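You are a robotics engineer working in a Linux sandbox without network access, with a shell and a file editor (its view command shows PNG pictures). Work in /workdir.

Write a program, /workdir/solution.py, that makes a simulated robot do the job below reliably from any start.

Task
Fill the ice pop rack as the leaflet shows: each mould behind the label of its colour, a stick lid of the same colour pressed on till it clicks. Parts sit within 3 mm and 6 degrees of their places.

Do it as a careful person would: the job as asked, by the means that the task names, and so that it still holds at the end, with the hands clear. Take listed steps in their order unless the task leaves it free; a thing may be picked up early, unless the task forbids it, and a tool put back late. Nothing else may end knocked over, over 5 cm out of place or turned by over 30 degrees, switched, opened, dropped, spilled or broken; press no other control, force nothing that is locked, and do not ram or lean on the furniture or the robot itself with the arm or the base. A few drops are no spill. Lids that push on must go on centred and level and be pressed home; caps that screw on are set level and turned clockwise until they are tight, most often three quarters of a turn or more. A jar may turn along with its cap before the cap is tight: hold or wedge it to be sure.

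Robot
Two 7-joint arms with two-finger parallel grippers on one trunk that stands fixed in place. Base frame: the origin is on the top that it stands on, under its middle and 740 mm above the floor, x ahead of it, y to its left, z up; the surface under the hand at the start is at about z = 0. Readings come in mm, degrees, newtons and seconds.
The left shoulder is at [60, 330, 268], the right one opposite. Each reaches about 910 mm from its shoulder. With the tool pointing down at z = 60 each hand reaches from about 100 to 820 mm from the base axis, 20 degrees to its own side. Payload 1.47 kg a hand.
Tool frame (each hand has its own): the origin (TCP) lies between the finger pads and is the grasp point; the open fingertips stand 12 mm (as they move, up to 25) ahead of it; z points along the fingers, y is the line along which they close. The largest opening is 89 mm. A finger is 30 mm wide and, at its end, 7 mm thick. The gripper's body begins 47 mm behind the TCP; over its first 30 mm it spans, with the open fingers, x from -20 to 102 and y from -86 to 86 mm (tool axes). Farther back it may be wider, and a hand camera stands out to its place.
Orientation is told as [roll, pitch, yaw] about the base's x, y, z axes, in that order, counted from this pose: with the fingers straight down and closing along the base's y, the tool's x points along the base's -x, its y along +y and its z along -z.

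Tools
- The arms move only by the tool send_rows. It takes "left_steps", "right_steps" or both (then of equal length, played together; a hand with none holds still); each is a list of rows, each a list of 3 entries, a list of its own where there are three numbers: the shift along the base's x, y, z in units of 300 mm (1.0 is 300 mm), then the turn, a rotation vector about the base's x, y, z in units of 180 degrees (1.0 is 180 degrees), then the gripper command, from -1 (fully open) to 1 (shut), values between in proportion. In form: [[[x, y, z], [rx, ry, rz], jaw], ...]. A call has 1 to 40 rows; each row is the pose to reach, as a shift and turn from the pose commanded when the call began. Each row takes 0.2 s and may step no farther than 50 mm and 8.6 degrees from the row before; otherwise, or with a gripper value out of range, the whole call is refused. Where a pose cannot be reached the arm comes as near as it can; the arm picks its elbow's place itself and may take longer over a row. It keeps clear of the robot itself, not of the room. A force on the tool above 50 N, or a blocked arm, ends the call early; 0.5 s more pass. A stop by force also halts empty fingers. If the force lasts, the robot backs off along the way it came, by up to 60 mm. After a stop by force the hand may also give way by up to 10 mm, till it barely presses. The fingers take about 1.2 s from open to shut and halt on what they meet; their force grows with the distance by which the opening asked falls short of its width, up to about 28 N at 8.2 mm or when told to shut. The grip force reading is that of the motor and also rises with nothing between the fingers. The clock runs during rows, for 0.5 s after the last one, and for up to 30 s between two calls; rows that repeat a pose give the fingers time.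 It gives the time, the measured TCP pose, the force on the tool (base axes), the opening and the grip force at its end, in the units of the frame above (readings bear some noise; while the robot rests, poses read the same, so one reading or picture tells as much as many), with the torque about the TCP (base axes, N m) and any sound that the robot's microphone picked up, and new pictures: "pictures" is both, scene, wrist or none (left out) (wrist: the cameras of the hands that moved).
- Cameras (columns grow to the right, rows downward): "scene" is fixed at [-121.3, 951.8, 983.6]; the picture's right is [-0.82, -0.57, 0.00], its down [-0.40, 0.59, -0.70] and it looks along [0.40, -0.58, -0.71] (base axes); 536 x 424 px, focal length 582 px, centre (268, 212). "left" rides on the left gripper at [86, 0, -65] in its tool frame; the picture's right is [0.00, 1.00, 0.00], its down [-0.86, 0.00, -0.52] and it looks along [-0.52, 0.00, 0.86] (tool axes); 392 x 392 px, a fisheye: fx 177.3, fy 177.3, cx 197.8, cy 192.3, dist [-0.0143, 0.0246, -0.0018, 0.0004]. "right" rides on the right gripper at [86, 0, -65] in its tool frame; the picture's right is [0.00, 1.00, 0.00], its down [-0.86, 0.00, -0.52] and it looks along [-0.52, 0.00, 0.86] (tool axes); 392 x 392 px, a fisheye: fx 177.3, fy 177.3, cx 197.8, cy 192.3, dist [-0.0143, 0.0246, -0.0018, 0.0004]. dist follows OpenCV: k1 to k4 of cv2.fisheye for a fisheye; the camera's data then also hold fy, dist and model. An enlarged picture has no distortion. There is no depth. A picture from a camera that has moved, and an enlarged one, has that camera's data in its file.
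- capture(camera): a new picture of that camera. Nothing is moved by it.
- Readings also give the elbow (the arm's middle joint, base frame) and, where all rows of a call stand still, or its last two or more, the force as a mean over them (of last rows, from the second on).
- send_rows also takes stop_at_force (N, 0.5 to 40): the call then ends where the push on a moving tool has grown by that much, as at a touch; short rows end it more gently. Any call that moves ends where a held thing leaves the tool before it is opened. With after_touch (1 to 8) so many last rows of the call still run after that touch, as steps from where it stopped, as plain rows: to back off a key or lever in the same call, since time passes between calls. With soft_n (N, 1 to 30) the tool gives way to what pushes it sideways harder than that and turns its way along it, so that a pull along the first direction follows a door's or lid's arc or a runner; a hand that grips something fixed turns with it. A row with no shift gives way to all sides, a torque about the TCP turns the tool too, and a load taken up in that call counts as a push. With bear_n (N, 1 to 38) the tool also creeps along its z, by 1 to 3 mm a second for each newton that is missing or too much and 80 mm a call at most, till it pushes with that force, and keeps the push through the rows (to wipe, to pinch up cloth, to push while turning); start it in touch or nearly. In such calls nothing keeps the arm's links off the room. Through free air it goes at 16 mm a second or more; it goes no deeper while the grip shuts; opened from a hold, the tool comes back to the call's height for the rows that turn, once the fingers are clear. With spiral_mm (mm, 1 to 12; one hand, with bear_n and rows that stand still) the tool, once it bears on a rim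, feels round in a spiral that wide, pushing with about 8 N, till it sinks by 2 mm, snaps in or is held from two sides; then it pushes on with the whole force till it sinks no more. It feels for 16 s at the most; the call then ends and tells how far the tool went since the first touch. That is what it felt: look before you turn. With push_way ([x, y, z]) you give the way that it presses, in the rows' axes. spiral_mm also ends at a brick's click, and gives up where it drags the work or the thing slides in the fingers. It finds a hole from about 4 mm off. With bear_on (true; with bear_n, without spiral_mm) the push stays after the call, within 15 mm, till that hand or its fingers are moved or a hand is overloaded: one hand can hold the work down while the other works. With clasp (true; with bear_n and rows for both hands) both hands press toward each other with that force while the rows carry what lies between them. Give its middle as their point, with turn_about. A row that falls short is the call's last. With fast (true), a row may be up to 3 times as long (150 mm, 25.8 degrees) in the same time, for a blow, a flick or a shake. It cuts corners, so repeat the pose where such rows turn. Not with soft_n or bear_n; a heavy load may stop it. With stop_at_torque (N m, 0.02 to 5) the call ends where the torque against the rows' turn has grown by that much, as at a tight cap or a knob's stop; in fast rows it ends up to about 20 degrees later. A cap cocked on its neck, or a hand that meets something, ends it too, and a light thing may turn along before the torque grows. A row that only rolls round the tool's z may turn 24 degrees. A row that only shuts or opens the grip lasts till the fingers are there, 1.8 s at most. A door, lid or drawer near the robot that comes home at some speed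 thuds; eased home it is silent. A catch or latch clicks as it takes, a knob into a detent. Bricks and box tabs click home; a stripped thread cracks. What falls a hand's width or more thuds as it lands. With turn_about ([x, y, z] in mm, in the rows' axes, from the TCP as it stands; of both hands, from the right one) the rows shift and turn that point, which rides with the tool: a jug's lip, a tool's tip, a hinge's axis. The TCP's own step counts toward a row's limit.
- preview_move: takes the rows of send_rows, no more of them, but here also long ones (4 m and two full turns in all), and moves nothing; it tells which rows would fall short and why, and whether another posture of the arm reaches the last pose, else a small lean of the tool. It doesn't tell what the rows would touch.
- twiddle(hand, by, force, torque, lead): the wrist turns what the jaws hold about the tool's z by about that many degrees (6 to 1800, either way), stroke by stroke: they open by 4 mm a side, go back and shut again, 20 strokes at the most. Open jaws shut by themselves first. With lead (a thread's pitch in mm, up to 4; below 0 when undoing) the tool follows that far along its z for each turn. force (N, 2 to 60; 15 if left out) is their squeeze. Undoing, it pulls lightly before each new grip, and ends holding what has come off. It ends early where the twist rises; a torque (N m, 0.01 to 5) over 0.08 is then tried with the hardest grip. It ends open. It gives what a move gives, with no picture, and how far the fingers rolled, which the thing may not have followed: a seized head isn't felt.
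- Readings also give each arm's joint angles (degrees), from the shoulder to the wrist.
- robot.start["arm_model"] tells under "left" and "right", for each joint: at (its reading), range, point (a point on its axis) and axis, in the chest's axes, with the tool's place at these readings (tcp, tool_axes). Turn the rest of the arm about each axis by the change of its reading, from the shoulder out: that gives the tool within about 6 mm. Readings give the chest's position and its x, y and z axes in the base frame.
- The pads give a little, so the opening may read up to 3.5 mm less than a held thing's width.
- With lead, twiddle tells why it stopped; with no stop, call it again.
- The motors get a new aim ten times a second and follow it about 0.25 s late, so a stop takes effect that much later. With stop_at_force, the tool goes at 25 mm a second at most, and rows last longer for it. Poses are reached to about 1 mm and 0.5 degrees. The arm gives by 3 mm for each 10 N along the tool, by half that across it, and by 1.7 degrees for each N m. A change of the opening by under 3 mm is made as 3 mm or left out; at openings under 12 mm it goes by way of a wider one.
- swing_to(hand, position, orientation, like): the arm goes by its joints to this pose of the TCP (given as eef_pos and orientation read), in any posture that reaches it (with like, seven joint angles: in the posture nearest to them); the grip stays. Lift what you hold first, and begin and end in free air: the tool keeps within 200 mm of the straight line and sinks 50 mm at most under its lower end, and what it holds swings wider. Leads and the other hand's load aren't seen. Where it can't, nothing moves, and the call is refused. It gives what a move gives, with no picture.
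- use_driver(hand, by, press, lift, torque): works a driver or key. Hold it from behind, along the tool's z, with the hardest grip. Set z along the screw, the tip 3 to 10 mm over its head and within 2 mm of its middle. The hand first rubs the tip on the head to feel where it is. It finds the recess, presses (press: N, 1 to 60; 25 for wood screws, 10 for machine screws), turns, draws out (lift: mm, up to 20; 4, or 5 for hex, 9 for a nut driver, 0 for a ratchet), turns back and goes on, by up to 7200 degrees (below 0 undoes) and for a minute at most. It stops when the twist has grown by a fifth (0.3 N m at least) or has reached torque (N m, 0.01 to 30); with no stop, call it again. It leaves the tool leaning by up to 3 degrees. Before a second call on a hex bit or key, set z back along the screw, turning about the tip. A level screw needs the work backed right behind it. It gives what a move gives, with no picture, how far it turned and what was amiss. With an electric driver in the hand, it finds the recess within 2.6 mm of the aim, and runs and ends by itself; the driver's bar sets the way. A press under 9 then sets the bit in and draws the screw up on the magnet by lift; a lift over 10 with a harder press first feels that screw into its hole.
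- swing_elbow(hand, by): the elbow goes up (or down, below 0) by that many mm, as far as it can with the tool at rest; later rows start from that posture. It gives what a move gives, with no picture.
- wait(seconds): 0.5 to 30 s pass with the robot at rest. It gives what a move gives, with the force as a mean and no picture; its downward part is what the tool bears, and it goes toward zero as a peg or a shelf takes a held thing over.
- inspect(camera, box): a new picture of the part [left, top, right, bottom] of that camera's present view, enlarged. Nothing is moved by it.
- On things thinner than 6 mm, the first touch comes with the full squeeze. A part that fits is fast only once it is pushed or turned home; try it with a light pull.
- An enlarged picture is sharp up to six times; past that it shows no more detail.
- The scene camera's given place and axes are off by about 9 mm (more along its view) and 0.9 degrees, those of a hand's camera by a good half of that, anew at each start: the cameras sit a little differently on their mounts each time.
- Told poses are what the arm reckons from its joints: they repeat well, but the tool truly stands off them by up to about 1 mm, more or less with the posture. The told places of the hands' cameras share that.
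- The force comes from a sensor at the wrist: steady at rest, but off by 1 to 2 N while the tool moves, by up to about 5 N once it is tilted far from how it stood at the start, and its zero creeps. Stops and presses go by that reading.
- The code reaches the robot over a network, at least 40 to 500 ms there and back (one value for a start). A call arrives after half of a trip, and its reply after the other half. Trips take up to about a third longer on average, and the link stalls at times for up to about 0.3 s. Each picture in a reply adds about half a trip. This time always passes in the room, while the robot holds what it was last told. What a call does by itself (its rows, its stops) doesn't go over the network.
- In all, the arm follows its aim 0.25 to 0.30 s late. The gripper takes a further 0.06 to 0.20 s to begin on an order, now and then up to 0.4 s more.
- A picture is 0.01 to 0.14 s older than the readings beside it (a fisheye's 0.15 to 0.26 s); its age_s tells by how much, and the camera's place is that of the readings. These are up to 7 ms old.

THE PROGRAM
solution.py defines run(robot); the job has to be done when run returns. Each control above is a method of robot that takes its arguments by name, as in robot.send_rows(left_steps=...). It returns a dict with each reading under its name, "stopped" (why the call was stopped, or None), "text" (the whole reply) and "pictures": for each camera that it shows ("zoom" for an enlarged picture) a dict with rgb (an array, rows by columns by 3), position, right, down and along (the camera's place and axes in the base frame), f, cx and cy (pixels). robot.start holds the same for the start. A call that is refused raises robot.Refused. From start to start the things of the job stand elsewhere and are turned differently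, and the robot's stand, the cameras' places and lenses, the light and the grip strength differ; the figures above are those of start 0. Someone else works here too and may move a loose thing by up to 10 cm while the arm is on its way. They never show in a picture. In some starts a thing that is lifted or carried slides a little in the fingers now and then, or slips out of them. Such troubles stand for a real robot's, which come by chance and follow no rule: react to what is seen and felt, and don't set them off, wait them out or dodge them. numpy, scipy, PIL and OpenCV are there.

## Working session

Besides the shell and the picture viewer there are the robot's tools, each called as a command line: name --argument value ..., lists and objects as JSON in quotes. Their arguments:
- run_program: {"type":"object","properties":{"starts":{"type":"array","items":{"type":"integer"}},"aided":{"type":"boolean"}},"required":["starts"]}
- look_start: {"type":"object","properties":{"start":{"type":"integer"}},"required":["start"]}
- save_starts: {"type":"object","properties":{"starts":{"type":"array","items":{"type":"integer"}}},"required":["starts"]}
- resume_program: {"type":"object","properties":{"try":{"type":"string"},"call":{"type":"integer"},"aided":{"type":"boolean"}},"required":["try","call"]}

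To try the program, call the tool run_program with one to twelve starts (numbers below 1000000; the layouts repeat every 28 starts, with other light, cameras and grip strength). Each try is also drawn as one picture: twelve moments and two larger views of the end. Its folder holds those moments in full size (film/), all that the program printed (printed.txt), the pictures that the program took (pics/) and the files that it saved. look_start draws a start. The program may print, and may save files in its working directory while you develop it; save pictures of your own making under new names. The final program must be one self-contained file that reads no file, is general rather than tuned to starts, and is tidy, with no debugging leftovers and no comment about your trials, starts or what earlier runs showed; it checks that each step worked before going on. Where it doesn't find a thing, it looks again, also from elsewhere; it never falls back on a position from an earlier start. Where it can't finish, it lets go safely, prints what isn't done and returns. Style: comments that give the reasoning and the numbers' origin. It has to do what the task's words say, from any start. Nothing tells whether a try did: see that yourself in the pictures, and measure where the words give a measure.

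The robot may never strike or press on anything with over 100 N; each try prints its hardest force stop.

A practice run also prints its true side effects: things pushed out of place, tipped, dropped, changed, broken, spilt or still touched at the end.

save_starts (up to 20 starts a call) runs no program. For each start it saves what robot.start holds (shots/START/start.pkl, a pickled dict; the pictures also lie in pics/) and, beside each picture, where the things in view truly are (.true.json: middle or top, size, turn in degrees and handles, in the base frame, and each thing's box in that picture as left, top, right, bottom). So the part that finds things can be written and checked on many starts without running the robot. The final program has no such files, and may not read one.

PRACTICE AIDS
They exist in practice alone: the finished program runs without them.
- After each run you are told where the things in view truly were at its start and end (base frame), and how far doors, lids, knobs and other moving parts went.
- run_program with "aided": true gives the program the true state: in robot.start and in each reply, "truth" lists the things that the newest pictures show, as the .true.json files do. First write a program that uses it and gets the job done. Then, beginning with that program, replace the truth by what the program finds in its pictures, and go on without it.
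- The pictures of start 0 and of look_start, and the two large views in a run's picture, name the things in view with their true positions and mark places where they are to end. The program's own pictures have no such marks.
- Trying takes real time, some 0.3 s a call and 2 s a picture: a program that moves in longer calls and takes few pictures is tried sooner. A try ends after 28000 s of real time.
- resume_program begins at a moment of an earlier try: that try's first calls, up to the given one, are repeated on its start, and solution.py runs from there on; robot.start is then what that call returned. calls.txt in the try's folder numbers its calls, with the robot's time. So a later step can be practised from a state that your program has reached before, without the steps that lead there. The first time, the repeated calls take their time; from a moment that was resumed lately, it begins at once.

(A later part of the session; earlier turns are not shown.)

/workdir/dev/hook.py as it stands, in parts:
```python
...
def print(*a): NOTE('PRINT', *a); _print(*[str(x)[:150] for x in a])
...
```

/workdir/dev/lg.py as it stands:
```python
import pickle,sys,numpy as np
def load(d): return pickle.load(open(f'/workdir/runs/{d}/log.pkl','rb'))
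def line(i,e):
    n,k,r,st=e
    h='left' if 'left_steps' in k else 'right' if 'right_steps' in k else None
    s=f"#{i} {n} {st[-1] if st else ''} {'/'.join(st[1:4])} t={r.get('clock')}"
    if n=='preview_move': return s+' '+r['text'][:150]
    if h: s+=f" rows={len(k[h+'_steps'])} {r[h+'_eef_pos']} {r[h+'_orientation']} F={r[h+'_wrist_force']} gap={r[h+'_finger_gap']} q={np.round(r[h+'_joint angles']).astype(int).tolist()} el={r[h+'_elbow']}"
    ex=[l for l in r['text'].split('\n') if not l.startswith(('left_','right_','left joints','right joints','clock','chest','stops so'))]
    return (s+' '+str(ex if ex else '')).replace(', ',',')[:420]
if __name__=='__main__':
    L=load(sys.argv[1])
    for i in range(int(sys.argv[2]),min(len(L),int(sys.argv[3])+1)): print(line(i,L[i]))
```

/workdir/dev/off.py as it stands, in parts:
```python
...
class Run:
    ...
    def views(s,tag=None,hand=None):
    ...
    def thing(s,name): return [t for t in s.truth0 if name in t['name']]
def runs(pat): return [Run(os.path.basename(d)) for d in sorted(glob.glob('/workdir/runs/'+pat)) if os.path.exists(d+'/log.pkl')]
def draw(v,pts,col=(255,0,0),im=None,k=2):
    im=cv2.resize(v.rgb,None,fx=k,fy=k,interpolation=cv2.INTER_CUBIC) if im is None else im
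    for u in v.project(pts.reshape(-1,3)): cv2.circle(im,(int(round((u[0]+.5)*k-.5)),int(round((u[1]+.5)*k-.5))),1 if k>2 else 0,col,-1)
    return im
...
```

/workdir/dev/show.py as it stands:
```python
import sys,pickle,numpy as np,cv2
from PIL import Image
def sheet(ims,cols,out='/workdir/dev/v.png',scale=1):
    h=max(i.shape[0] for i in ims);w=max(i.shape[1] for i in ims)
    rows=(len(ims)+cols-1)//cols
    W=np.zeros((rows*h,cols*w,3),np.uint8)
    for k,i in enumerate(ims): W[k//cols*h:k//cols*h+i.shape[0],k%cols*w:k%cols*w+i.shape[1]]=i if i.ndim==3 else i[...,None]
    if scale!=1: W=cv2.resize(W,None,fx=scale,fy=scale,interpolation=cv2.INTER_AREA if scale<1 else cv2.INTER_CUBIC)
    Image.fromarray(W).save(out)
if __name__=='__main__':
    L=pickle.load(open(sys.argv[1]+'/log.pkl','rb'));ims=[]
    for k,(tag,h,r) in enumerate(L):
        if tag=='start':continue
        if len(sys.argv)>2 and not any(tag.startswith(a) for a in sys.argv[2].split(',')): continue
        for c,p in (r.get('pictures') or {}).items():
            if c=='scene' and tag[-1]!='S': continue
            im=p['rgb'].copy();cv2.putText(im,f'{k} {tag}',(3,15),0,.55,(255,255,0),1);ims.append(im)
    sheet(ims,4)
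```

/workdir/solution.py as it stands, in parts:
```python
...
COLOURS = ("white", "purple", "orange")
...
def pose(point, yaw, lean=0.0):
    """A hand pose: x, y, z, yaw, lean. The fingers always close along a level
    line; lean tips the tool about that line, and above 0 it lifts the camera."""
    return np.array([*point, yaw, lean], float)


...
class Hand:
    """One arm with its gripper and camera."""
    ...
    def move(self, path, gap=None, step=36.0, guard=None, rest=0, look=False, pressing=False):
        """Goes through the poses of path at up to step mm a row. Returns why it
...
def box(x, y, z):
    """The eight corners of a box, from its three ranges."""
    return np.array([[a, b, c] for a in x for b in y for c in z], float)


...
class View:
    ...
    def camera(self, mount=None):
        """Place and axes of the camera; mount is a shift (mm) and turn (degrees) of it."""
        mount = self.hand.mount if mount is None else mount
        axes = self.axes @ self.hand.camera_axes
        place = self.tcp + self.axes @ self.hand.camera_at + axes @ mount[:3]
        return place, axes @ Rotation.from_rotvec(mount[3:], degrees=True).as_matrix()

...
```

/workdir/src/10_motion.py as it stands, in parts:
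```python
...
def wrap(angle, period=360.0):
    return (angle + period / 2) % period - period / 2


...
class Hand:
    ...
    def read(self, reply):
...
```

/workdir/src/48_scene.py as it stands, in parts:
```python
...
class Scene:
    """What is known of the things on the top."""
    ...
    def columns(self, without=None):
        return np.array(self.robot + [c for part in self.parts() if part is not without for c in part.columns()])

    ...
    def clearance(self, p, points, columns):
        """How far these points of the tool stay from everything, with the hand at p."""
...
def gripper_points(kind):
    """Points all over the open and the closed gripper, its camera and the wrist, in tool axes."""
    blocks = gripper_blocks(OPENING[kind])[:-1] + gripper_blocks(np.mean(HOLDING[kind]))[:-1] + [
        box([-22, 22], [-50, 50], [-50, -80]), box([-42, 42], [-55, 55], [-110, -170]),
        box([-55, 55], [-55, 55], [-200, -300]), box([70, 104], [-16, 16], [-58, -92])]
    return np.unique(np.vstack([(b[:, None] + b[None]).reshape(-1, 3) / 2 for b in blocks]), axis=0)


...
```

run_program --starts '[26,27,28,36,45,46,50,43]' --aided true

```text
start 26: the program ran to its end; ended at 810 s after 353 calls; force stops 0; side effects: none; picture: runs/016_start26/film.png
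truly, at the start (base frame, mm): white ice pop mould middle [401.0, 265.0, 34.0], turned -96.0 degrees; white ice pop mould middle [298.0, 347.0, 34.0], turned 85.0 degrees; purple ice pop mould middle [254.0, 177.0, 34.0], turned -72.0 degrees; purple ice pop mould middle [377.0, 191.0, 34.0], turned -84.0 degrees; orange ice pop mould middle [145.0, 209.0, 34.0], turned 109.0 degrees; orange ice pop mould middle [406.0, 329.0, 34.0], turned -83.0 degrees; white stick lid middle [234.0, -311.0, 51.0], turned -107.0 degrees; white stick lid middle [344.0, -209.0, 51.0], turned -107.0 degrees; purple stick lid middle [305.0, -333.0, 51.0], turned -107.0 degrees; purple stick lid middle [253.0, -249.0, 51.0], turned -107.0 degrees; orange stick lid middle [272.0, -187.0, 51.0], turned -107.0 degrees; orange stick lid middle [325.0, -271.0, 51.0], turned -107.0 degrees; leaflet middle [593.0, 70.0, 133.0], turned -87.0 degrees; stick drainer middle [289.0, -260.0, 27.0], turned -107.0 degrees; ice pop rack middle [310.0, 0.0, 25.0], turned -90.0 degrees
truly, at the end (base frame, mm): white ice pop mould middle [349.0, 78.0, 43.0], turned -101.0 degrees; white ice pop mould middle [270.0, 78.0, 43.0], turned 87.0 degrees; purple ice pop mould middle [271.0, 0.0, 43.0], turned -67.0 degrees; purple ice pop mould middle [349.0, 0.0, 43.0], turned -83.0 degrees; orange ice pop mould middle [271.0, -78.0, 43.0], turned 105.0 degrees; orange ice pop mould middle [349.0, -79.0, 43.0], turned -84.0 degrees; white stick lid middle [270.0, 78.0, 74.0], turned -89.0 degrees; white stick lid middle [349.0, 78.0, 74.0], turned -90.0 degrees; purple stick lid middle [349.0, 0.0, 74.0], turned -90.0 degrees; purple stick lid middle [271.0, 0.0, 74.0], turned -89.0 degrees; orange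 stick lid middle [271.0, -78.0, 74.0], turned -90.0 degrees; orange stick lid middle [349.0, -79.0, 74.0], turned -90.0 degrees; stick drainer middle [289.0, -260.0, 27.0], turned -107.0 degrees
the left hand stopped: stopped in row 9 (left hand): the held thing left the tool; the commanded pose is now the measured one; trying again
the left hand stopped: stopped in row 5 (left hand): the force on the tool changed by as much as was asked; the commanded pose now lies on the row's l
all done: six moulds are in place with their lids clicked on

start 27: the program ran to its end; ended at 568 s after 264 calls; force stops 0; side effects: none; picture: runs/016_start27/film.png
truly, at the start (base frame, mm): white ice pop mould middle [463.0, 272.0, 34.0], turned -77.0 degrees; white ice pop mould middle [176.0, 368.0, 34.0], turned -76.0 degrees; purple ice pop mould middle [244.0, 296.0, 34.0], turned -89.0 degrees; purple ice pop mould middle [365.0, 275.0, 34.0], turned -58.0 degrees; orange ice pop mould middle [385.0, 351.0, 34.0], turned -61.0 degrees; orange ice pop mould middle [391.0, 483.0, 34.0], turned -88.0 degrees; white stick lid middle [212.0, -228.0, 51.0], turned -87.0 degrees; white stick lid middle [281.0, -95.0, 51.0], turned -87.0 degrees; purple stick lid middle [287.0, -225.0, 51.0], turned -87.0 degrees; purple stick lid middle [209.0, -163.0, 51.0], turned -87.0 degrees; orange stick lid middle [206.0, -98.0, 51.0], turned -87.0 degrees; orange stick lid middle [284.0, -160.0, 51.0], turned -87.0 degrees; stick drainer middle [246.0, -162.0, 27.0], turned -87.0 degrees; ice pop rack middle [310.0, 100.0, 25.0], turned -90.0 degrees; leaflet middle [672.0, 201.0, 133.0], turned -83.0 degrees
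truly, at the end (base frame, mm): white ice pop mould middle [349.0, 178.0, 43.0], turned -79.0 degrees; white ice pop mould middle [270.0, 178.0, 43.0], turned 175.0 degrees; purple ice pop mould middle [270.0, 100.0, 43.0], turned -121.0 degrees; purple ice pop mould middle [348.0, 100.0, 43.0], turned -63.0 degrees; orange ice pop mould middle [348.0, 22.0, 43.0], turned -55.0 degrees; orange ice pop mould middle [270.0, 21.0, 43.0], turned -90.0 degrees; white stick lid middle [349.0, 178.0, 74.0], turned -91.0 degrees; purple stick lid middle [270.0, 100.0, 74.0], turned -91.0 degrees; orange stick lid middle [270.0, 21.0, 74.0], turned -91.0 degrees; orange stick lid middle [348.0, 22.0, 74.0], turned -90.0 degrees; stick drainer middle [246.0, -162.0, 27.0], turned -87.0 degrees
all done: six moulds are in place with their lids clicked on

start 28: the program ran to its end; ended at 554 s after 260 calls; force stops 0; side effects: none; picture: runs/016_start28/film.png
truly, at the start (base frame, mm): white ice pop mould middle [446.0, 453.0, 34.0], turned -86.0 degrees; white ice pop mould middle [170.0, 384.0, 34.0], turned -80.0 degrees; purple ice pop mould middle [296.0, 327.0, 34.0], turned -2.0 degrees; purple ice pop mould middle [431.0, 372.0, 34.0], turned -82.0 degrees; orange ice pop mould middle [286.0, 421.0, 34.0], turned -53.0 degrees; orange ice pop mould middle [361.0, 467.0, 34.0], turned -97.0 degrees; white stick lid middle [388.0, -238.0, 51.0], turned -65.0 degrees; white stick lid middle [400.0, -89.0, 51.0], turned -65.0 degrees; purple stick lid middle [456.0, -206.0, 51.0], turned -65.0 degrees; purple stick lid middle [360.0, -180.0, 51.0], turned -65.0 degrees; orange stick lid middle [332.0, -121.0, 51.0], turned -65.0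 degrees; orange stick lid middle [428.0, -147.0, 51.0], turned -65.0 degrees; stick drainer middle [394.0, -164.0, 27.0], turned -65.0 degrees; leaflet middle [575.0, 186.0, 133.0], turned -91.0 degrees; ice pop rack middle [310.0, 150.0, 25.0], turned -90.0 degrees
truly, at the end (base frame, mm): white ice pop mould middle [348.0, 228.0, 43.0], turned -85.0 degrees; white ice pop mould middle [271.0, 228.0, 43.0], turned 158.0 degrees; purple ice pop mould middle [270.0, 149.0, 43.0], turned -7.0 degrees; purple ice pop mould middle [349.0, 149.0, 43.0], turned -79.0 degrees; orange ice pop mould middle [271.0, 72.0, 43.0], turned -46.0 degrees; orange ice pop mould middle [349.0, 72.0, 43.0], turned -90.0 degrees; white stick lid middle [348.0, 228.0, 74.0], turned -90.0 degrees; white stick lid middle [271.0, 228.0, 74.0], turned -90.0 degrees; purple stick lid middle [270.0, 149.0, 74.0], turned -90.0 degrees; purple stick lid middle [349.0, 149.0, 74.0], turned -90.0 degrees; orange stick lid middle [349.0, 72.0, 74.0], turned -90.0 degrees; orange stick lid middle [271.0, 72.0, 74.0], turned -90.0 degrees; stick drainer middle [393.0, -164.0, 27.0], turned -65.0 degrees; ice pop rack middle [310.0, 150.0, 25.0], turned -90.0 degrees
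all done: six moulds are in place with their lids clicked on

start 36: the program ran to its end; ended at 684 s after 292 calls; force stops 0; side effects: none; picture: runs/016_start36/film.png
truly, at the start (base frame, mm): white ice pop mould middle [439.0, 178.0, 34.0], turned -51.0 degrees; white ice pop mould middle [143.0, 263.0, 34.0], turned 72.0 degrees; purple ice pop mould middle [246.0, 166.0, 34.0], turned -94.0 degrees; purple ice pop mould middle [434.0, 88.0, 34.0], turned -75.0 degrees; orange ice pop mould middle [320.0, 201.0, 34.0], turned -74.0 degrees; orange ice pop mould middle [266.0, 284.0, 34.0], turned -68.0 degrees; white stick lid middle [176.0, -391.0, 51.0], turned -105.0 degrees; white stick lid middle [283.0, -285.0, 51.0], turned -105.0 degrees; purple stick lid middle [249.0, -411.0, 51.0], turned -105.0 degrees; purple stick lid middle [194.0, -328.0, 51.0], turned -105.0 degrees; orange stick lid middle [211.0, -266.0, 51.0], turned -105.0 degrees; orange stick lid middle [266.0, -348.0, 51.0], turned -105.0 degrees; stick drainer middle [230.0, -338.0, 27.0], turned -105.0 degrees; leaflet middle [684.0, 12.0, 133.0], turned -88.0 degrees; ice pop rack middle [310.0, -50.0, 25.0], turned -90.0 degrees
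truly, at the end (base frame, mm): white ice pop mould middle [348.0, 28.0, 43.0], turned -54.0 degrees; white ice pop mould middle [270.0, 27.0, 43.0], turned 33.0 degrees; purple ice pop mould middle [271.0, -50.0, 43.0], turned -71.0 degrees; purple ice pop mould middle [348.0, -50.0, 43.0], turned -57.0 degrees; orange ice pop mould middle [349.0, -128.0, 43.0], turned -75.0 degrees; orange ice pop mould middle [271.0, -128.0, 43.0], turned -74.0 degrees; white stick lid middle [270.0, 27.0, 74.0], turned -90.0 degrees; white stick lid middle [348.0, 28.0, 74.0], turned -90.0 degrees; purple stick lid middle [348.0, -50.0, 74.0], turned -90.0 degrees; purple stick lid middle [271.0, -50.0, 74.0], turned -89.0 degrees; orange stick lid middle [271.0, -128.0, 74.0], turned -90.0 degrees; orange stick lid middle [349.0, -128.0, 74.0], turned -90.0 degrees; stick drainer middle [229.0, -339.0, 27.0], turned -105.0 degrees
the purple mould is no longer where it was; trying again
the purple mould is no longer where it was; trying again
all done: six moulds are in place with their lids clicked on

start 45: the program ran to its end; ended at 666 s after 268 calls; force stops 0; side effects: none; picture: runs/016_start45/film.png
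truly, at the start (base frame, mm): white ice pop mould middle [350.0, 373.0, 34.0], turned 110.0 degrees; white ice pop mould middle [171.0, 413.0, 34.0], turned -84.0 degrees; purple ice pop mould middle [251.0, 269.0, 34.0], turned -59.0 degrees; purple ice pop mould middle [347.0, 283.0, 34.0], turned -102.0 degrees; orange ice pop mould middle [153.0, 263.0, 34.0], turned -100.0 degrees; orange ice pop mould middle [264.0, 491.0, 34.0], turned -92.0 degrees; white stick lid middle [109.0, -211.0, 51.0], turned -98.0 degrees; white stick lid middle [201.0, -93.0, 51.0], turned -98.0 degrees; purple stick lid middle [183.0, -221.0, 51.0], turned -98.0 degrees; purple stick lid middle [118.0, -147.0, 51.0], turned -98.0 degrees; orange stick lid middle [127.0, -82.0, 51.0], turned -98.0 degrees; orange stick lid middle [192.0, -157.0, 51.0], turned -98.0 degrees; leaflet middle [537.0, 122.0, 133.0], turned -103.0 degrees; ice pop rack middle [260.0, 100.0, 25.0], turned -90.0 degrees; stick drainer middle [155.0, -152.0, 27.0], turned -98.0 degrees
truly, at the end (base frame, mm): white ice pop mould middle [299.0, 178.0, 43.0], turned 111.0 degrees; white ice pop mould middle [220.0, 178.0, 43.0], turned -119.0 degrees; purple ice pop mould middle [220.0, 99.0, 43.0], turned -88.0 degrees; purple ice pop mould middle [299.0, 100.0, 43.0], turned -103.0 degrees; orange ice pop mould middle [220.0, 22.0, 43.0], turned -150.0 degrees; orange ice pop mould middle [299.0, 22.0, 43.0], turned -96.0 degrees; white stick lid middle [299.0, 178.0, 74.0], turned -90.0 degrees; purple stick lid middle [299.0, 100.0, 74.0], turned -90.0 degrees; orange stick lid middle [299.0, 22.0, 74.0], turned -90.0 degrees; stick drainer middle [156.0, -152.0, 27.0], turned -98.0 degrees
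all done: six moulds are in place with their lids clicked on

start 46: the program ran to its end; ended at 596 s after 262 calls; force stops 0; side effects: none; picture: runs/016_start46/film.png
truly, at the start (base frame, mm): white ice pop mould middle [404.0, 251.0, 34.0], turned -96.0 degrees; white ice pop mould middle [244.0, 414.0, 34.0], turned -88.0 degrees; purple ice pop mould middle [112.0, 121.0, 34.0], turned -129.0 degrees; purple ice pop mould middle [248.0, 242.0, 34.0], turned -126.0 degrees; orange ice pop mould middle [164.0, 233.0, 34.0], turned 101.0 degrees; orange ice pop mould middle [331.0, 378.0, 34.0], turned -85.0 degrees; white stick lid middle [191.0, -263.0, 51.0], turned -121.0 degrees; white stick lid middle [322.0, -190.0, 51.0], turned -121.0 degrees; purple stick lid middle [255.0, -301.0, 51.0], turned -121.0 degrees; purple stick lid middle [224.0, -207.0, 51.0], turned -121.0 degrees; orange stick lid middle [258.0, -151.0, 51.0], turned -121.0 degrees; orange stick lid middle [289.0, -246.0, 51.0], turned -121.0 degrees; stick drainer middle [256.0, -226.0, 27.0], turned -121.0 degrees; leaflet middle [600.0, 53.0, 133.0], turned -86.0 degrees; ice pop rack middle [260.0, 50.0, 25.0], turned -90.0 degrees
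truly, at the end (base frame, mm): white ice pop mould middle [298.0, 128.0, 43.0], turned -89.0 degrees; white ice pop mould middle [221.0, 128.0, 43.0], turned -72.0 degrees; purple ice pop mould middle [299.0, 49.0, 43.0], turned -135.0 degrees; purple ice pop mould middle [221.0, 50.0, 43.0], turned -130.0 degrees; orange ice pop mould middle [221.0, -28.0, 43.0], turned 100.0 degrees; orange ice pop mould middle [298.0, -29.0, 43.0], turned -85.0 degrees; white stick lid middle [221.0, 128.0, 74.0], turned -89.0 degrees; white stick lid middle [298.0, 128.0, 74.0], turned -89.0 degrees; purple stick lid middle [221.0, 50.0, 74.0], turned -90.0 degrees; purple stick lid middle [299.0, 49.0, 74.0], turned -90.0 degrees; orange stick lid middle [298.0, -29.0, 74.0], turned -90.0 degrees; orange stick lid middle [221.0, -28.0, 74.0], turned -90.0 degrees; stick drainer middle [255.0, -226.0, 27.0], turned -121.0 degrees
all done: six moulds are in place with their lids clicked on

start 50: the program ran to its end; ended at 622 s after 269 calls; force stops 0; side effects: none; picture: runs/016_start50/film.png
truly, at the start (base frame, mm): white ice pop mould middle [319.0, 219.0, 34.0], turned -164.0 degrees; white ice pop mould middle [211.0, 347.0, 34.0], turned 10.0 degrees; purple ice pop mould middle [135.0, 161.0, 34.0], turned -104.0 degrees; purple ice pop mould middle [247.0, 138.0, 34.0], turned -112.0 degrees; orange ice pop mould middle [167.0, 261.0, 34.0], turned -15.0 degrees; orange ice pop mould middle [352.0, 311.0, 34.0], turned -97.0 degrees; white stick lid middle [211.0, -367.0, 51.0], turned -87.0 degrees; white stick lid middle [279.0, -234.0, 51.0], turned -87.0 degrees; purple stick lid middle [286.0, -363.0, 51.0], turned -87.0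 degrees; purple stick lid middle [207.0, -302.0, 51.0], turned -87.0 degrees; orange stick lid middle [204.0, -238.0, 51.0], turned -87.0 degrees; orange stick lid middle [282.0, -298.0, 51.0], turned -87.0 degrees; leaflet middle [491.0, 3.0, 133.0], turned -99.0 degrees; stick drainer middle [245.0, -300.0, 27.0], turned -87.0 degrees; ice pop rack middle [260.0, -50.0, 25.0], turned -90.0 degrees
truly, at the end (base frame, mm): white ice pop mould middle [298.0, 28.0, 43.0], turned -166.0 degrees; white ice pop mould middle [220.0, 28.0, 43.0], turned -67.0 degrees; purple ice pop mould middle [221.0, -50.0, 43.0], turned -105.0 degrees; purple ice pop mould middle [299.0, -50.0, 43.0], turned -107.0 degrees; orange ice pop mould middle [221.0, -129.0, 43.0], turned -53.0 degrees; orange ice pop mould middle [299.0, -127.0, 43.0], turned -99.0 degrees; white stick lid middle [220.0, 28.0, 74.0], turned -90.0 degrees; white stick lid middle [298.0, 28.0, 74.0], turned -90.0 degrees; purple stick lid middle [299.0, -50.0, 74.0], turned -89.0 degrees; purple stick lid middle [221.0, -50.0, 74.0], turned -90.0 degrees; orange stick lid middle [221.0, -129.0, 74.0], turned -89.0 degrees; orange stick lid middle [299.0, -127.0, 74.0], turned -90.0 degrees; stick drainer middle [245.0, -300.0, 27.0], turned -87.0 degrees
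all done: six moulds are in place with their lids clicked on

start 43: the program ran to its end; ended at 635 s after 278 calls; force stops 0; side effects: none; picture: runs/016_start43/film.png
truly, at the start (base frame, mm): white ice pop mould middle [348.0, 372.0, 34.0], turned -103.0 degrees; white ice pop mould middle [201.0, 474.0, 34.0], turned -98.0 degrees; purple ice pop mould middle [247.0, 309.0, 34.0], turned -103.0 degrees; purple ice pop mould middle [328.0, 300.0, 34.0], turned -59.0 degrees; orange ice pop mould middle [213.0, 405.0, 34.0], turned -103.0 degrees; orange ice pop mould middle [295.0, 475.0, 34.0], turned -62.0 degrees; white stick lid middle [242.0, -240.0, 51.0], turned -67.0 degrees; white stick lid middle [261.0, -91.0, 51.0], turned -67.0 degrees; purple stick lid middle [311.0, -211.0, 51.0], turned -67.0 degrees; purple stick lid middle [217.0, -180.0, 51.0], turned -67.0 degrees; orange stick lid middle [192.0, -120.0, 51.0], turned -67.0 degrees; orange stick lid middle [286.0, -151.0, 51.0], turned -67.0 degrees; stick drainer middle [251.0, -166.0, 27.0], turned -67.0 degrees; ice pop rack middle [310.0, 100.0, 25.0], turned -90.0 degrees; leaflet middle [572.0, 141.0, 133.0], turned -73.0 degrees
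truly, at the end (base frame, mm): white ice pop mould middle [348.0, 178.0, 43.0], turned -111.0 degrees; white ice pop mould middle [271.0, 178.0, 43.0], turned -96.0 degrees; purple ice pop mould middle [271.0, 99.0, 43.0], turned -142.0 degrees; purple ice pop mould middle [349.0, 99.0, 43.0], turned -45.0 degrees; orange ice pop mould middle [271.0, 21.0, 43.0], turned 142.0 degrees; orange ice pop mould middle [349.0, 22.0, 43.0], turned -61.0 degrees; white stick lid middle [271.0, 178.0, 74.0], turned -90.0 degrees; white stick lid middle [348.0, 178.0, 74.0], turned -90.0 degrees; purple stick lid middle [349.0, 99.0, 74.0], turned -90.0 degrees; purple stick lid middle [271.0, 99.0, 74.0], turned -90.0 degrees; orange stick lid middle [271.0, 21.0, 74.0], turned -90.0 degrees; orange stick lid middle [349.0, 22.0, 74.0], turned -90.0 degrees; stick drainer middle [250.0, -166.0, 27.0], turned -68.0 degrees
the orange mould is no longer where it was; trying again
all done: six moulds are in place with their lids clicked on
```

```bash
cd /workdir && ls runs | tail -9 && python3 dev/sum.py '016_*' v && grep -h "in place lid" runs/016_start27/notes.txt runs/016_start45/notes.txt | cut -c1-90
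```

```text
015_start25
016_start26
016_start27
016_start28
016_start36
016_start43
016_start45
016_start46
016_start50
start26 | #111 l:SLIP | om[85,13,22]t87 0.7 | om[85,13,21]t87 0.71 | lay | om[346,220,21]t85 0.7 | #163 l:the force on the tool changed by as much as was asked; the | om[346,220,22]t85 0.69 | lay | om[349,221,68]t0 0.74 | #353 all done: six moulds are in place with their lids clicked on
start27 | #264 all done: six moulds are in place with their lids clicked on
start28 | #260 all done: six moulds are in place with their lids clicked on
start36 | #40 the purple mould is no longer where it was | #51 the purple mould is no longer where it was | #292 all done: six moulds are in place with their lids clicked on
start43 | #54 the orange mould is no longer where it was | #278 all done: six moulds are in place with their lids clicked on
start45 | #268 all done: six moulds are in place with their lids clicked on
start46 | #262 all done: six moulds are in place with their lids clicked on
start50 | #269 all done: six moulds are in place with their lids clicked on
#147 in place lid 2 1 orange 0.78 0.92 [-0.9 -0.3 -0. ]
#167 in place lid 1 1 purple 0.79 0.81 [-0.7 -0.4 -0. ]
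#192 in place lid 0 1 white 0.62 0.79 [-0.2 -0.4 -0. ]
#211 in place lid 5 1 orange 0.8 0.92 [-0.6 -0.9 -0. ]
#234 in place lid 4 1 purple 0.82 0.88 [-0.5  0.7 -0. ]
#257 in place lid 3 1 white 0.47 0.73 [-1.  -0.7 -0. ]
#263 in place lid 0 3 white 0.67 0.88 [ 0.4 -0.2  2.1]
#263 in place lid 1 3 purple 0.76 0.96 [-0.2  0.   1.1]
#263 in place lid 2 3 orange 0.74 1.0 [0.1 0.1 2.4]
#263 in place lid 3 3 white 0.61 1.0 [-0.5  0.1  2.7]
#263 in place lid 4 3 purple 0.75 0.9 [-0.4 -0.1  1. ]
#263 in place lid 5 3 orange 0.68 0.92 [-0.4 -0.4  1.3]
#144 in place lid 2 1 orange 0.82 0.94 [ 0.4 -0.7 -0. ]
#169 in place lid 1 1 purple 0.82 0.77 [ 0.2  0.5 -0. ]
#193 in place lid 0 1 white 0.6 0.85 [ 0.5 -0.6 -0. ]
#215 in place lid 5 1 orange 0.85 0.92 [-0.6 -1.1 -0. ]
#238 in place lid 4 1 purple 0.77 0.81 [-1.3  0.5 -0. ]
#261 in place lid 3 1 white 0.62 0.81 [-0.8 -1.7 -0. ]
#267 in place lid 0 3 white 0.64 0.94 [ 0.3 -0.3  3. ]
#267 in place lid 1 3 purple 0.8 0.96 [ 0.4 -0.3  1. ]
#267 in place lid 2 3 orange 0.72 1.0 [0.  0.3 2.7]
#267 in place lid 3 3 white 0.66 0.9 [-0.2 -0.2  2. ]
#267 in place lid 4 3 purple 0.74 0.92 [-0.4 -0.1  0.4]
#267 in place lid 5 3 orange 0.7 0.92 [-0.6 -0.   1.8]
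```

View /workdir/runs/016_start45/film.png

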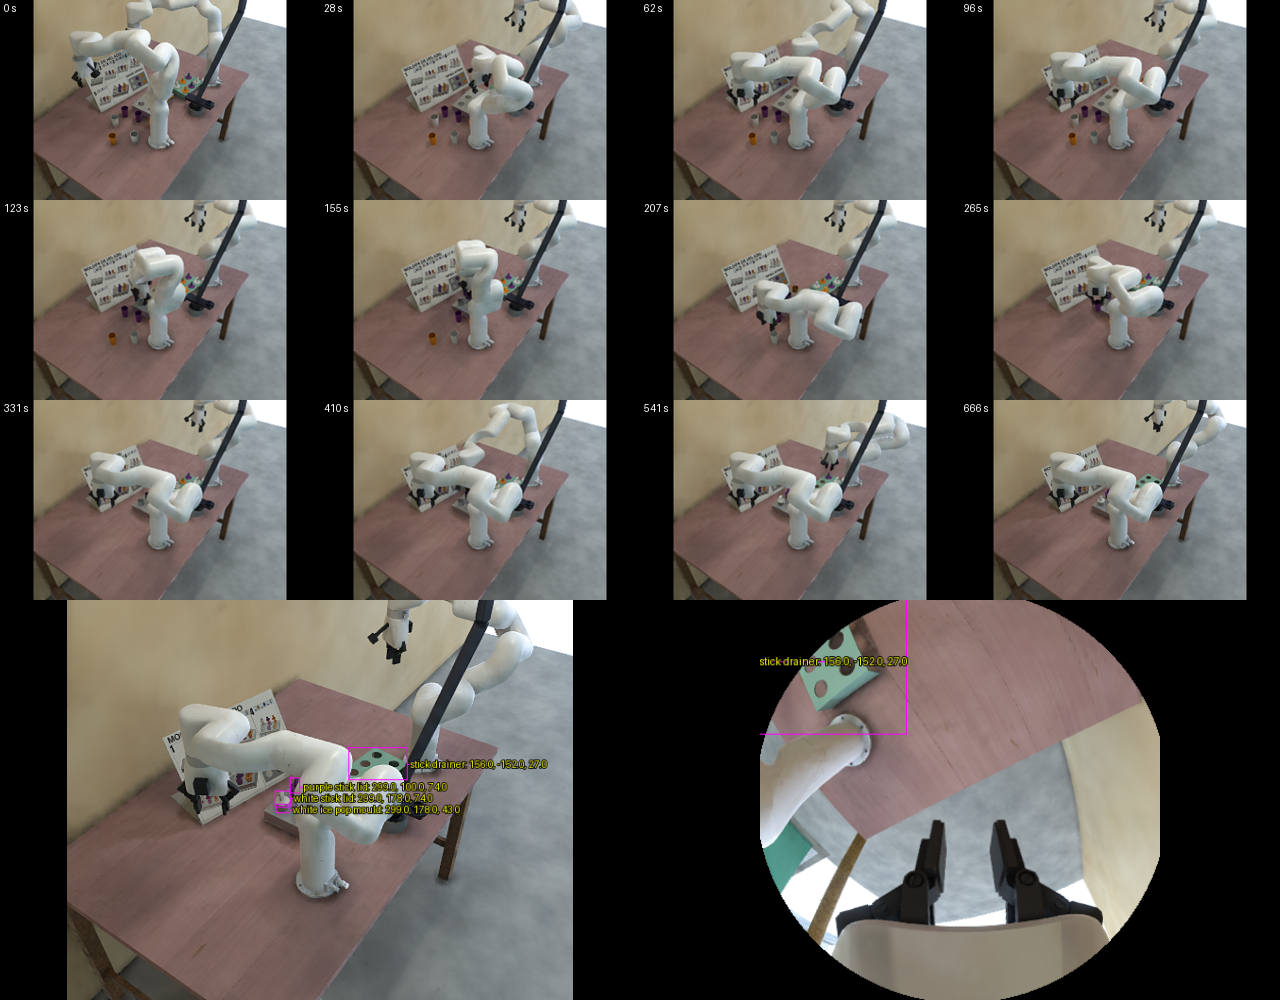

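```bash
cd /workdir/dev && cat > endchk.py <<'E'
# end state from the logged truth of the last pictures (aided runs)
from off import *
for R in runs(sys.argv[1]):
    T={}
    for n,k,r,st in R.log[-9:]:
        for t in r.get('truth',[]):
            if 'mould' in t['name'] or 'lid' in t['name']: T[(t['name'],tuple(np.round((np.array(t['centre'][:2])-R.thing('rack')[0]['centre'][:2])/39)))]=t
    rk=np.array(R.thing('rack')[0]['centre'][:2]);worst=[0,0,0,0];n=0
    for (name,cell),t in T.items():
        c=np.array(t['centre']);good=abs(cell[0])==1 and cell[1]=={'w':2,'p':0,'o':-2}[name[0]];n+=good
        e=[np.linalg.norm(c[:2]-rk-39*np.array(cell)),abs(c[2]-(43 if 'mould' in name else 74)),t['tilt'],abs(wrap(t['yaw']-90,180)) if 'lid' in name else 0]
        worst=np.maximum(worst,e)
    print(R.d,n,'of',len(T),'xy,z,tilt,yaw',np.round(worst,1))
E
python3 endchk.py '016_*'; python3 lg.py 016_start26 161 164; grep -E "^#(11[1-9]|1[2-9][0-9]) (grasp|lay|gap|touch)" ../runs/016_start26/notes.txt | cut -c1-120
```

```text
016_start26 12 of 12 xy,z,tilt,yaw [1. 0. 0. 1.]
016_start27 12 of 12 xy,z,tilt,yaw [1.4 0.  0.  1. ]
016_start28 12 of 12 xy,z,tilt,yaw [1.4 0.  0.  0. ]
016_start36 12 of 12 xy,z,tilt,yaw [1.4 0.  0.  1. ]
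016_start43 12 of 12 xy,z,tilt,yaw [1. 0. 0. 0.]
016_start45 12 of 12 xy,z,tilt,yaw [1.4 0.  0.  0. ]
016_start46 12 of 12 xy,z,tilt,yaw [1.4 0.  0.  1. ]
016_start50 12 of 12 xy,z,tilt,yaw [1. 0. 0. 1.]
#161 send_rows  go/pick/advance t=399.3 rows=28 [350.0,199.5,190.2] [-0.2,33.4,-137.7] F=[0.0,0.5,-0.3] gap=60.1 q=[-12,-53,56,158,12,49,68] el=[-141.0,241.0,469.0] 
#162 send_rows  go/pick/advance t=404.0 rows=20 [352.0,181.2,64.3] [-0.3,45.0,-81.5] F=[0.0,0.5,-0.4] gap=60.1 q=[-64,-59,104,128,25,74,114] el=[-8.0,74.9,406.9] 
#163 send_rows  go/pick/advance t=405.6 rows=9 [351.6,189.4,56.6] [0.0,44.3,-81.2] F=[-0.1,0.5,1.8] gap=60.1 q=[-64,-59,105,130,26,71,114] el=[-8.0,75.1,405.9] ["stopped in row 5 (left hand): the force on the tool changed by as much as was asked; the commanded pose now lies on the row's line,as far along as the tool got"]
#164 wait  fill/work/run t=407.8 
#142 grasp the orange mould [109.6  -5.9  35.9 142.7 -15. ]
#145 gap 40.6
#146 lay [345.1 250.3  36.7 279.2 -15.6] [ 0.16 -0.98  0.07]
#149 touch -0.8 [0.1 0.4 0.1] 40.6
#160 grasp the orange mould [347.1 212.7  32.8 278.9  45. ]
#182 grasp the orange mould [346.4 217.7  34.8 278.9  35. ]
#185 gap 41.7
#186 lay [348.  233.3  69.2 279.2 -50.5] [0. 0. 1.]
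#189 touch 2.0 [ 0.4  0.5 -0.1] 41.7
```

```bash
cd /workdir && cat > dev/side.py <<'E'

def run(robot):
    h = Hand(robot, "left")
    h.move([pose([300, 560, 300], 35 + 180 * round((h.aim[3] - 35) / 180))], gap=60)
    for yaw, lean in ((35, 0), (125, 0)):
        h.move([pose([300, 560, 300], yaw, lean)], rest=2)
        s = robot.capture(camera="scene")["pictures"]["scene"]
        q = (h.tcp + [0, 0, 110] - np.array(s["position"])) @ np.array([s["right"], s["down"], s["along"]]).T
        u = q[:2] / q[2] * s["f"] + [s["cx"], s["cy"]]
        robot.inspect(camera="scene", box=[int(max(0, u[0] - 85)), int(max(0, u[1] - 85)), int(u[0] + 85), int(u[1] + 85)])
E
cat src/*.py dev/side.py dev/hook.py > solution.py
```

```text
(no output)
```

run_program --starts '[2]' --aided true

```text
start 2: the program ran to its end; ended at 13 s after 7 calls; force stops 0; side effects: none; picture: runs/017_start2/film.png
truly, at the start (base frame, mm): white ice pop mould middle [424.0, 280.0, 34.0], turned -107.0 degrees; white ice pop mould middle [217.0, 347.0, 34.0], turned -6.0 degrees; purple ice pop mould middle [279.0, 187.0, 34.0], turned -86.0 degrees; purple ice pop mould middle [361.0, 170.0, 34.0], turned -112.0 degrees; orange ice pop mould middle [189.0, 236.0, 34.0], turned -54.0 degrees; orange ice pop mould middle [287.0, 384.0, 34.0], turned -120.0 degrees; white stick lid middle [243.0, -313.0, 51.0], turned -93.0 degrees; white stick lid middle [324.0, -187.0, 51.0], turned -93.0 degrees; purple stick lid middle [318.0, -317.0, 51.0], turned -93.0 degrees; purple stick lid middle [246.0, -248.0, 51.0], turned -93.0 degrees; orange stick lid middle [249.0, -183.0, 51.0], turned -93.0 degrees; orange stick lid middle [321.0, -252.0, 51.0], turned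 -93.0 degrees; stick drainer middle [283.0, -250.0, 27.0], turned -93.0 degrees; ice pop rack middle [310.0, 0.0, 25.0], turned -90.0 degrees; leaflet middle [673.0, 8.0, 133.0], turned -100.0 degrees
truly, at the end (base frame, mm): white ice pop mould middle [424.0, 280.0, 34.0], turned -107.0 degrees; white ice pop mould middle [217.0, 347.0, 34.0], turned -6.0 degrees; purple ice pop mould middle [279.0, 187.0, 34.0], turned -86.0 degrees; purple ice pop mould middle [361.0, 170.0, 34.0], turned -112.0 degrees; orange ice pop mould middle [189.0, 236.0, 34.0], turned -54.0 degrees; orange ice pop mould middle [287.0, 384.0, 34.0], turned -120.0 degrees; white stick lid middle [243.0, -313.0, 51.0], turned -93.0 degrees; white stick lid middle [324.0, -187.0, 51.0], turned -93.0 degrees; purple stick lid middle [318.0, -317.0, 51.0], turned -93.0 degrees; purple stick lid middle [246.0, -248.0, 51.0], turned -93.0 degrees; orange stick lid middle [249.0, -183.0, 51.0], turned -93.0 degrees; orange stick lid middle [321.0, -252.0, 51.0], turned -93.0 degrees; stick drainer middle [283.0, -250.0, 27.0], turned -93.0 degrees; ice pop rack middle [310.0, 0.0, 25.0], turned -90.0 degrees; leaflet middle [673.0, 8.0, 133.0], turned -100.0 degrees
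```

```bash
cd /workdir/dev && cat > t_x.py <<'E'
from off import *
R=Run('017_start2');ims=[];H=R.hands['left']
for n,k,r,st in R.log:
    if 'left_eef_pos' in r: H.read(r)
    if n=='inspect':
        s=r['pictures']['zoom'];im=np.ascontiguousarray(s['rgb']);print(im.shape)
        P=H.tcp+gripper_points('mould')@H.axes.T
        q=(P-np.array(s['position']))@np.array([s['right'],s['down'],s['along']]).T
        u=q[:,:2]/q[:,2:]*s['f']+[s['cx'],s['cy']]
        for a in u: cv2.circle(im,tuple(np.round(a).astype(int).tolist()),1,(255,0,0),-1)
        ims.append(im);print('px/mm',s['f']/q[:,2].mean())
cv2.imwrite('v.png',np.hstack(ims)[...,::-1])
E
python3 t_x.py
```

```text
(424, 536, 3)
px/mm 3.0407118618219404
(424, 536, 3)
px/mm 3.02396095818655
```

View /workdir/dev/v.png

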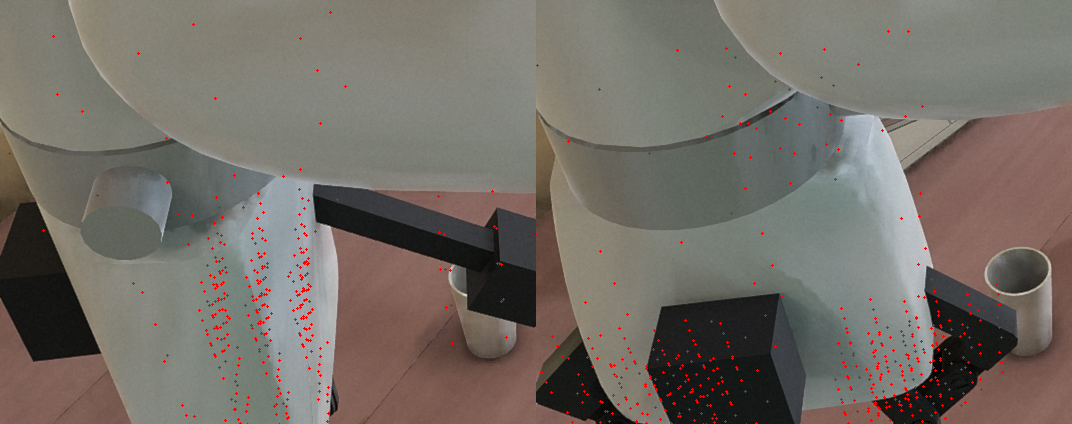

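```bash
cd /workdir && cat > dev/side.py <<'E'

def run(robot):
    h = Hand(robot, "left")
    h.move([pose([300, 560, 300], 35 + 180 * round((h.aim[3] - 35) / 180))], gap=60)
    for yaw, lean in ((35, 0), (125, -45)):
        h.move([pose([330, 500, 200], yaw, lean)], rest=2)
        s = robot.capture(camera="scene")["pictures"]["scene"]
        q = (h.tcp - 70 * h.axes[:, 2] - np.array(s["position"])) @ np.array([s["right"], s["down"], s["along"]]).T
        u = q[:2] / q[2] * s["f"] + [s["cx"], s["cy"]]
        robot.inspect(camera="scene", box=[int(max(0, u[0] - 100)), int(max(0, u[1] - 80)), int(u[0] + 100), int(u[1] + 80)])
    r = Hand(robot, "right")
    r.move([pose([350, -100, 330], -90, 0)], rest=2)
    r.move([pose([350, -100, 330], -90, 0)], rest=2)
    h.move([pose([350, 170, 300], 0, 0)], rest=2)
    r.move([pose([350, -100, 330], -90, -50)], rest=2)
    robot.capture(camera="right")
E
cat src/*.py dev/side.py dev/hook.py > solution.py
```

```text
(no output)
```

run_program --starts '[2]' --aided true

```text
start 2: the program ran to its end; ended at 31 s after 12 calls; force stops 0; side effects: none; picture: runs/018_start2/film.png
truly, at the start (base frame, mm): white ice pop mould middle [424.0, 280.0, 34.0], turned -107.0 degrees; white ice pop mould middle [217.0, 347.0, 34.0], turned -6.0 degrees; purple ice pop mould middle [279.0, 187.0, 34.0], turned -86.0 degrees; purple ice pop mould middle [361.0, 170.0, 34.0], turned -112.0 degrees; orange ice pop mould middle [189.0, 236.0, 34.0], turned -54.0 degrees; orange ice pop mould middle [287.0, 384.0, 34.0], turned -120.0 degrees; white stick lid middle [243.0, -313.0, 51.0], turned -93.0 degrees; white stick lid middle [324.0, -187.0, 51.0], turned -93.0 degrees; purple stick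 lid middle [318.0, -317.0, 51.0], turned -93.0 degrees; purple stick lid middle [246.0, -248.0, 51.0], turned -93.0 degrees; orange stick lid middle [249.0, -183.0, 51.0], turned -93.0 degrees; orange stick lid middle [321.0, -252.0, 51.0], turned -93.0 degrees; stick drainer middle [283.0, -250.0, 27.0], turned -93.0 degrees; ice pop rack middle [310.0, 0.0, 25.0], turned -90.0 degrees; leaflet middle [673.0, 8.0, 133.0], turned -100.0 degrees
truly, at the end (base frame, mm): white ice pop mould middle [424.0, 280.0, 34.0], turned -107.0 degrees; white ice pop mould middle [217.0, 347.0, 34.0], turned -6.0 degrees; purple ice pop mould middle [279.0, 187.0, 34.0], turned -86.0 degrees; purple ice pop mould middle [361.0, 170.0, 34.0], turned -112.0 degrees; orange ice pop mould middle [189.0, 236.0, 34.0], turned -54.0 degrees; orange ice pop mould middle [287.0, 384.0, 34.0], turned -120.0 degrees; white stick lid middle [243.0, -313.0, 51.0], turned -93.0 degrees; white stick lid middle [324.0, -187.0, 51.0], turned -93.0 degrees; purple stick lid middle [318.0, -317.0, 51.0], turned -93.0 degrees; purple stick lid middle [246.0, -248.0, 51.0], turned -93.0 degrees; orange stick lid middle [249.0, -183.0, 51.0], turned -93.0 degrees; orange stick lid middle [321.0, -252.0, 51.0], turned -93.0 degrees; ice pop rack middle [310.0, 0.0, 25.0], turned -90.0 degrees; stick drainer middle [283.0, -250.0, 27.0], turned -93.0 degrees; leaflet middle [673.0, 8.0, 133.0], turned -100.0 degrees
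```

```bash
cd /workdir/dev && sed -i 's/017_start2/018_start2/' t_x.py && cat >> t_x.py <<'E'
v=[v for v in R.views(hand='right')][-1]
P=H.tcp+gripper_points('mould')@H.axes.T
im=cv2.resize(draw(v,P),(424,424),interpolation=cv2.INTER_AREA)
cv2.imwrite('v.png',np.hstack(ims+[im])[...,::-1])
E
python3 t_x.py
```

```text
(424, 536, 3)
px/mm 2.528359014474953
(424, 536, 3)
px/mm 2.3716952791170076
```

View /workdir/dev/v.png

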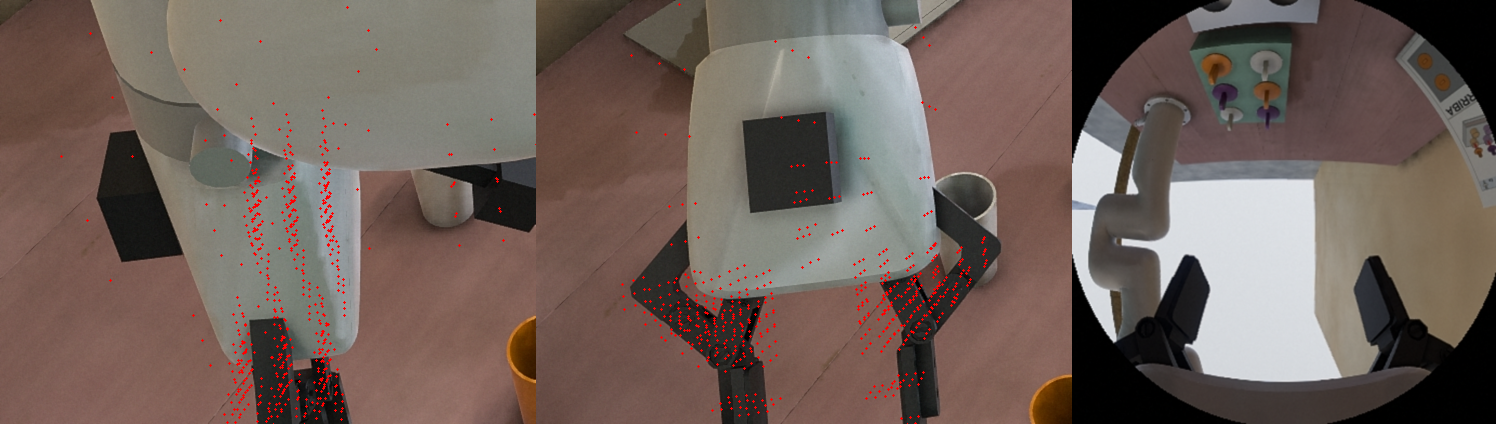

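```bash
cd /workdir && python3 - <<'E'
def sub(f,a,b):
    s=open(f).read(); assert s.count(a)==1,(f,a,s.count(a)); open(f,'w').write(s.replace(a,b))
S='src/48_scene.py'
sub(S,'''    """Points all over the open and the closed gripper, its camera and the wrist, in tool axes."""''',
'''    """Points all over the open and the closed gripper in tool axes: the fingers, the body's
    two halves, the wrist, the camera, and the box on the side opposite the camera."""''')
sub(S,'''box([70, 104], [-16, 16], [-58, -92])]''','''box([70, 104], [-16, 16], [-58, -92]),
        box([-58, -30], [-18, 18], [-79, -119])]''')
E
cd dev && cat > t_x.py <<'E'
from off import *
for rack,p in (((310,0,0),pose([393.5,156.3,40.6],252.5,35)),((310,0,0),pose([351.6,189.4,56.6],278.9,45)),((310,0,0),pose([346.4,217.7,34.8],278.9,35))):
    S=Scene([]);S.rack=np.array(rack,float);S.labels=list(COLOURS);S.placed['mould']={0,1}
    print(round(S.clearance(p,gripper_points('mould'),S.columns()),1))
E
python3 t_x.py; cd ..; cat src/*.py dev/hook.py dev/drop.py > solution.py
```

```text
-17.2
-9.1
12.1
```

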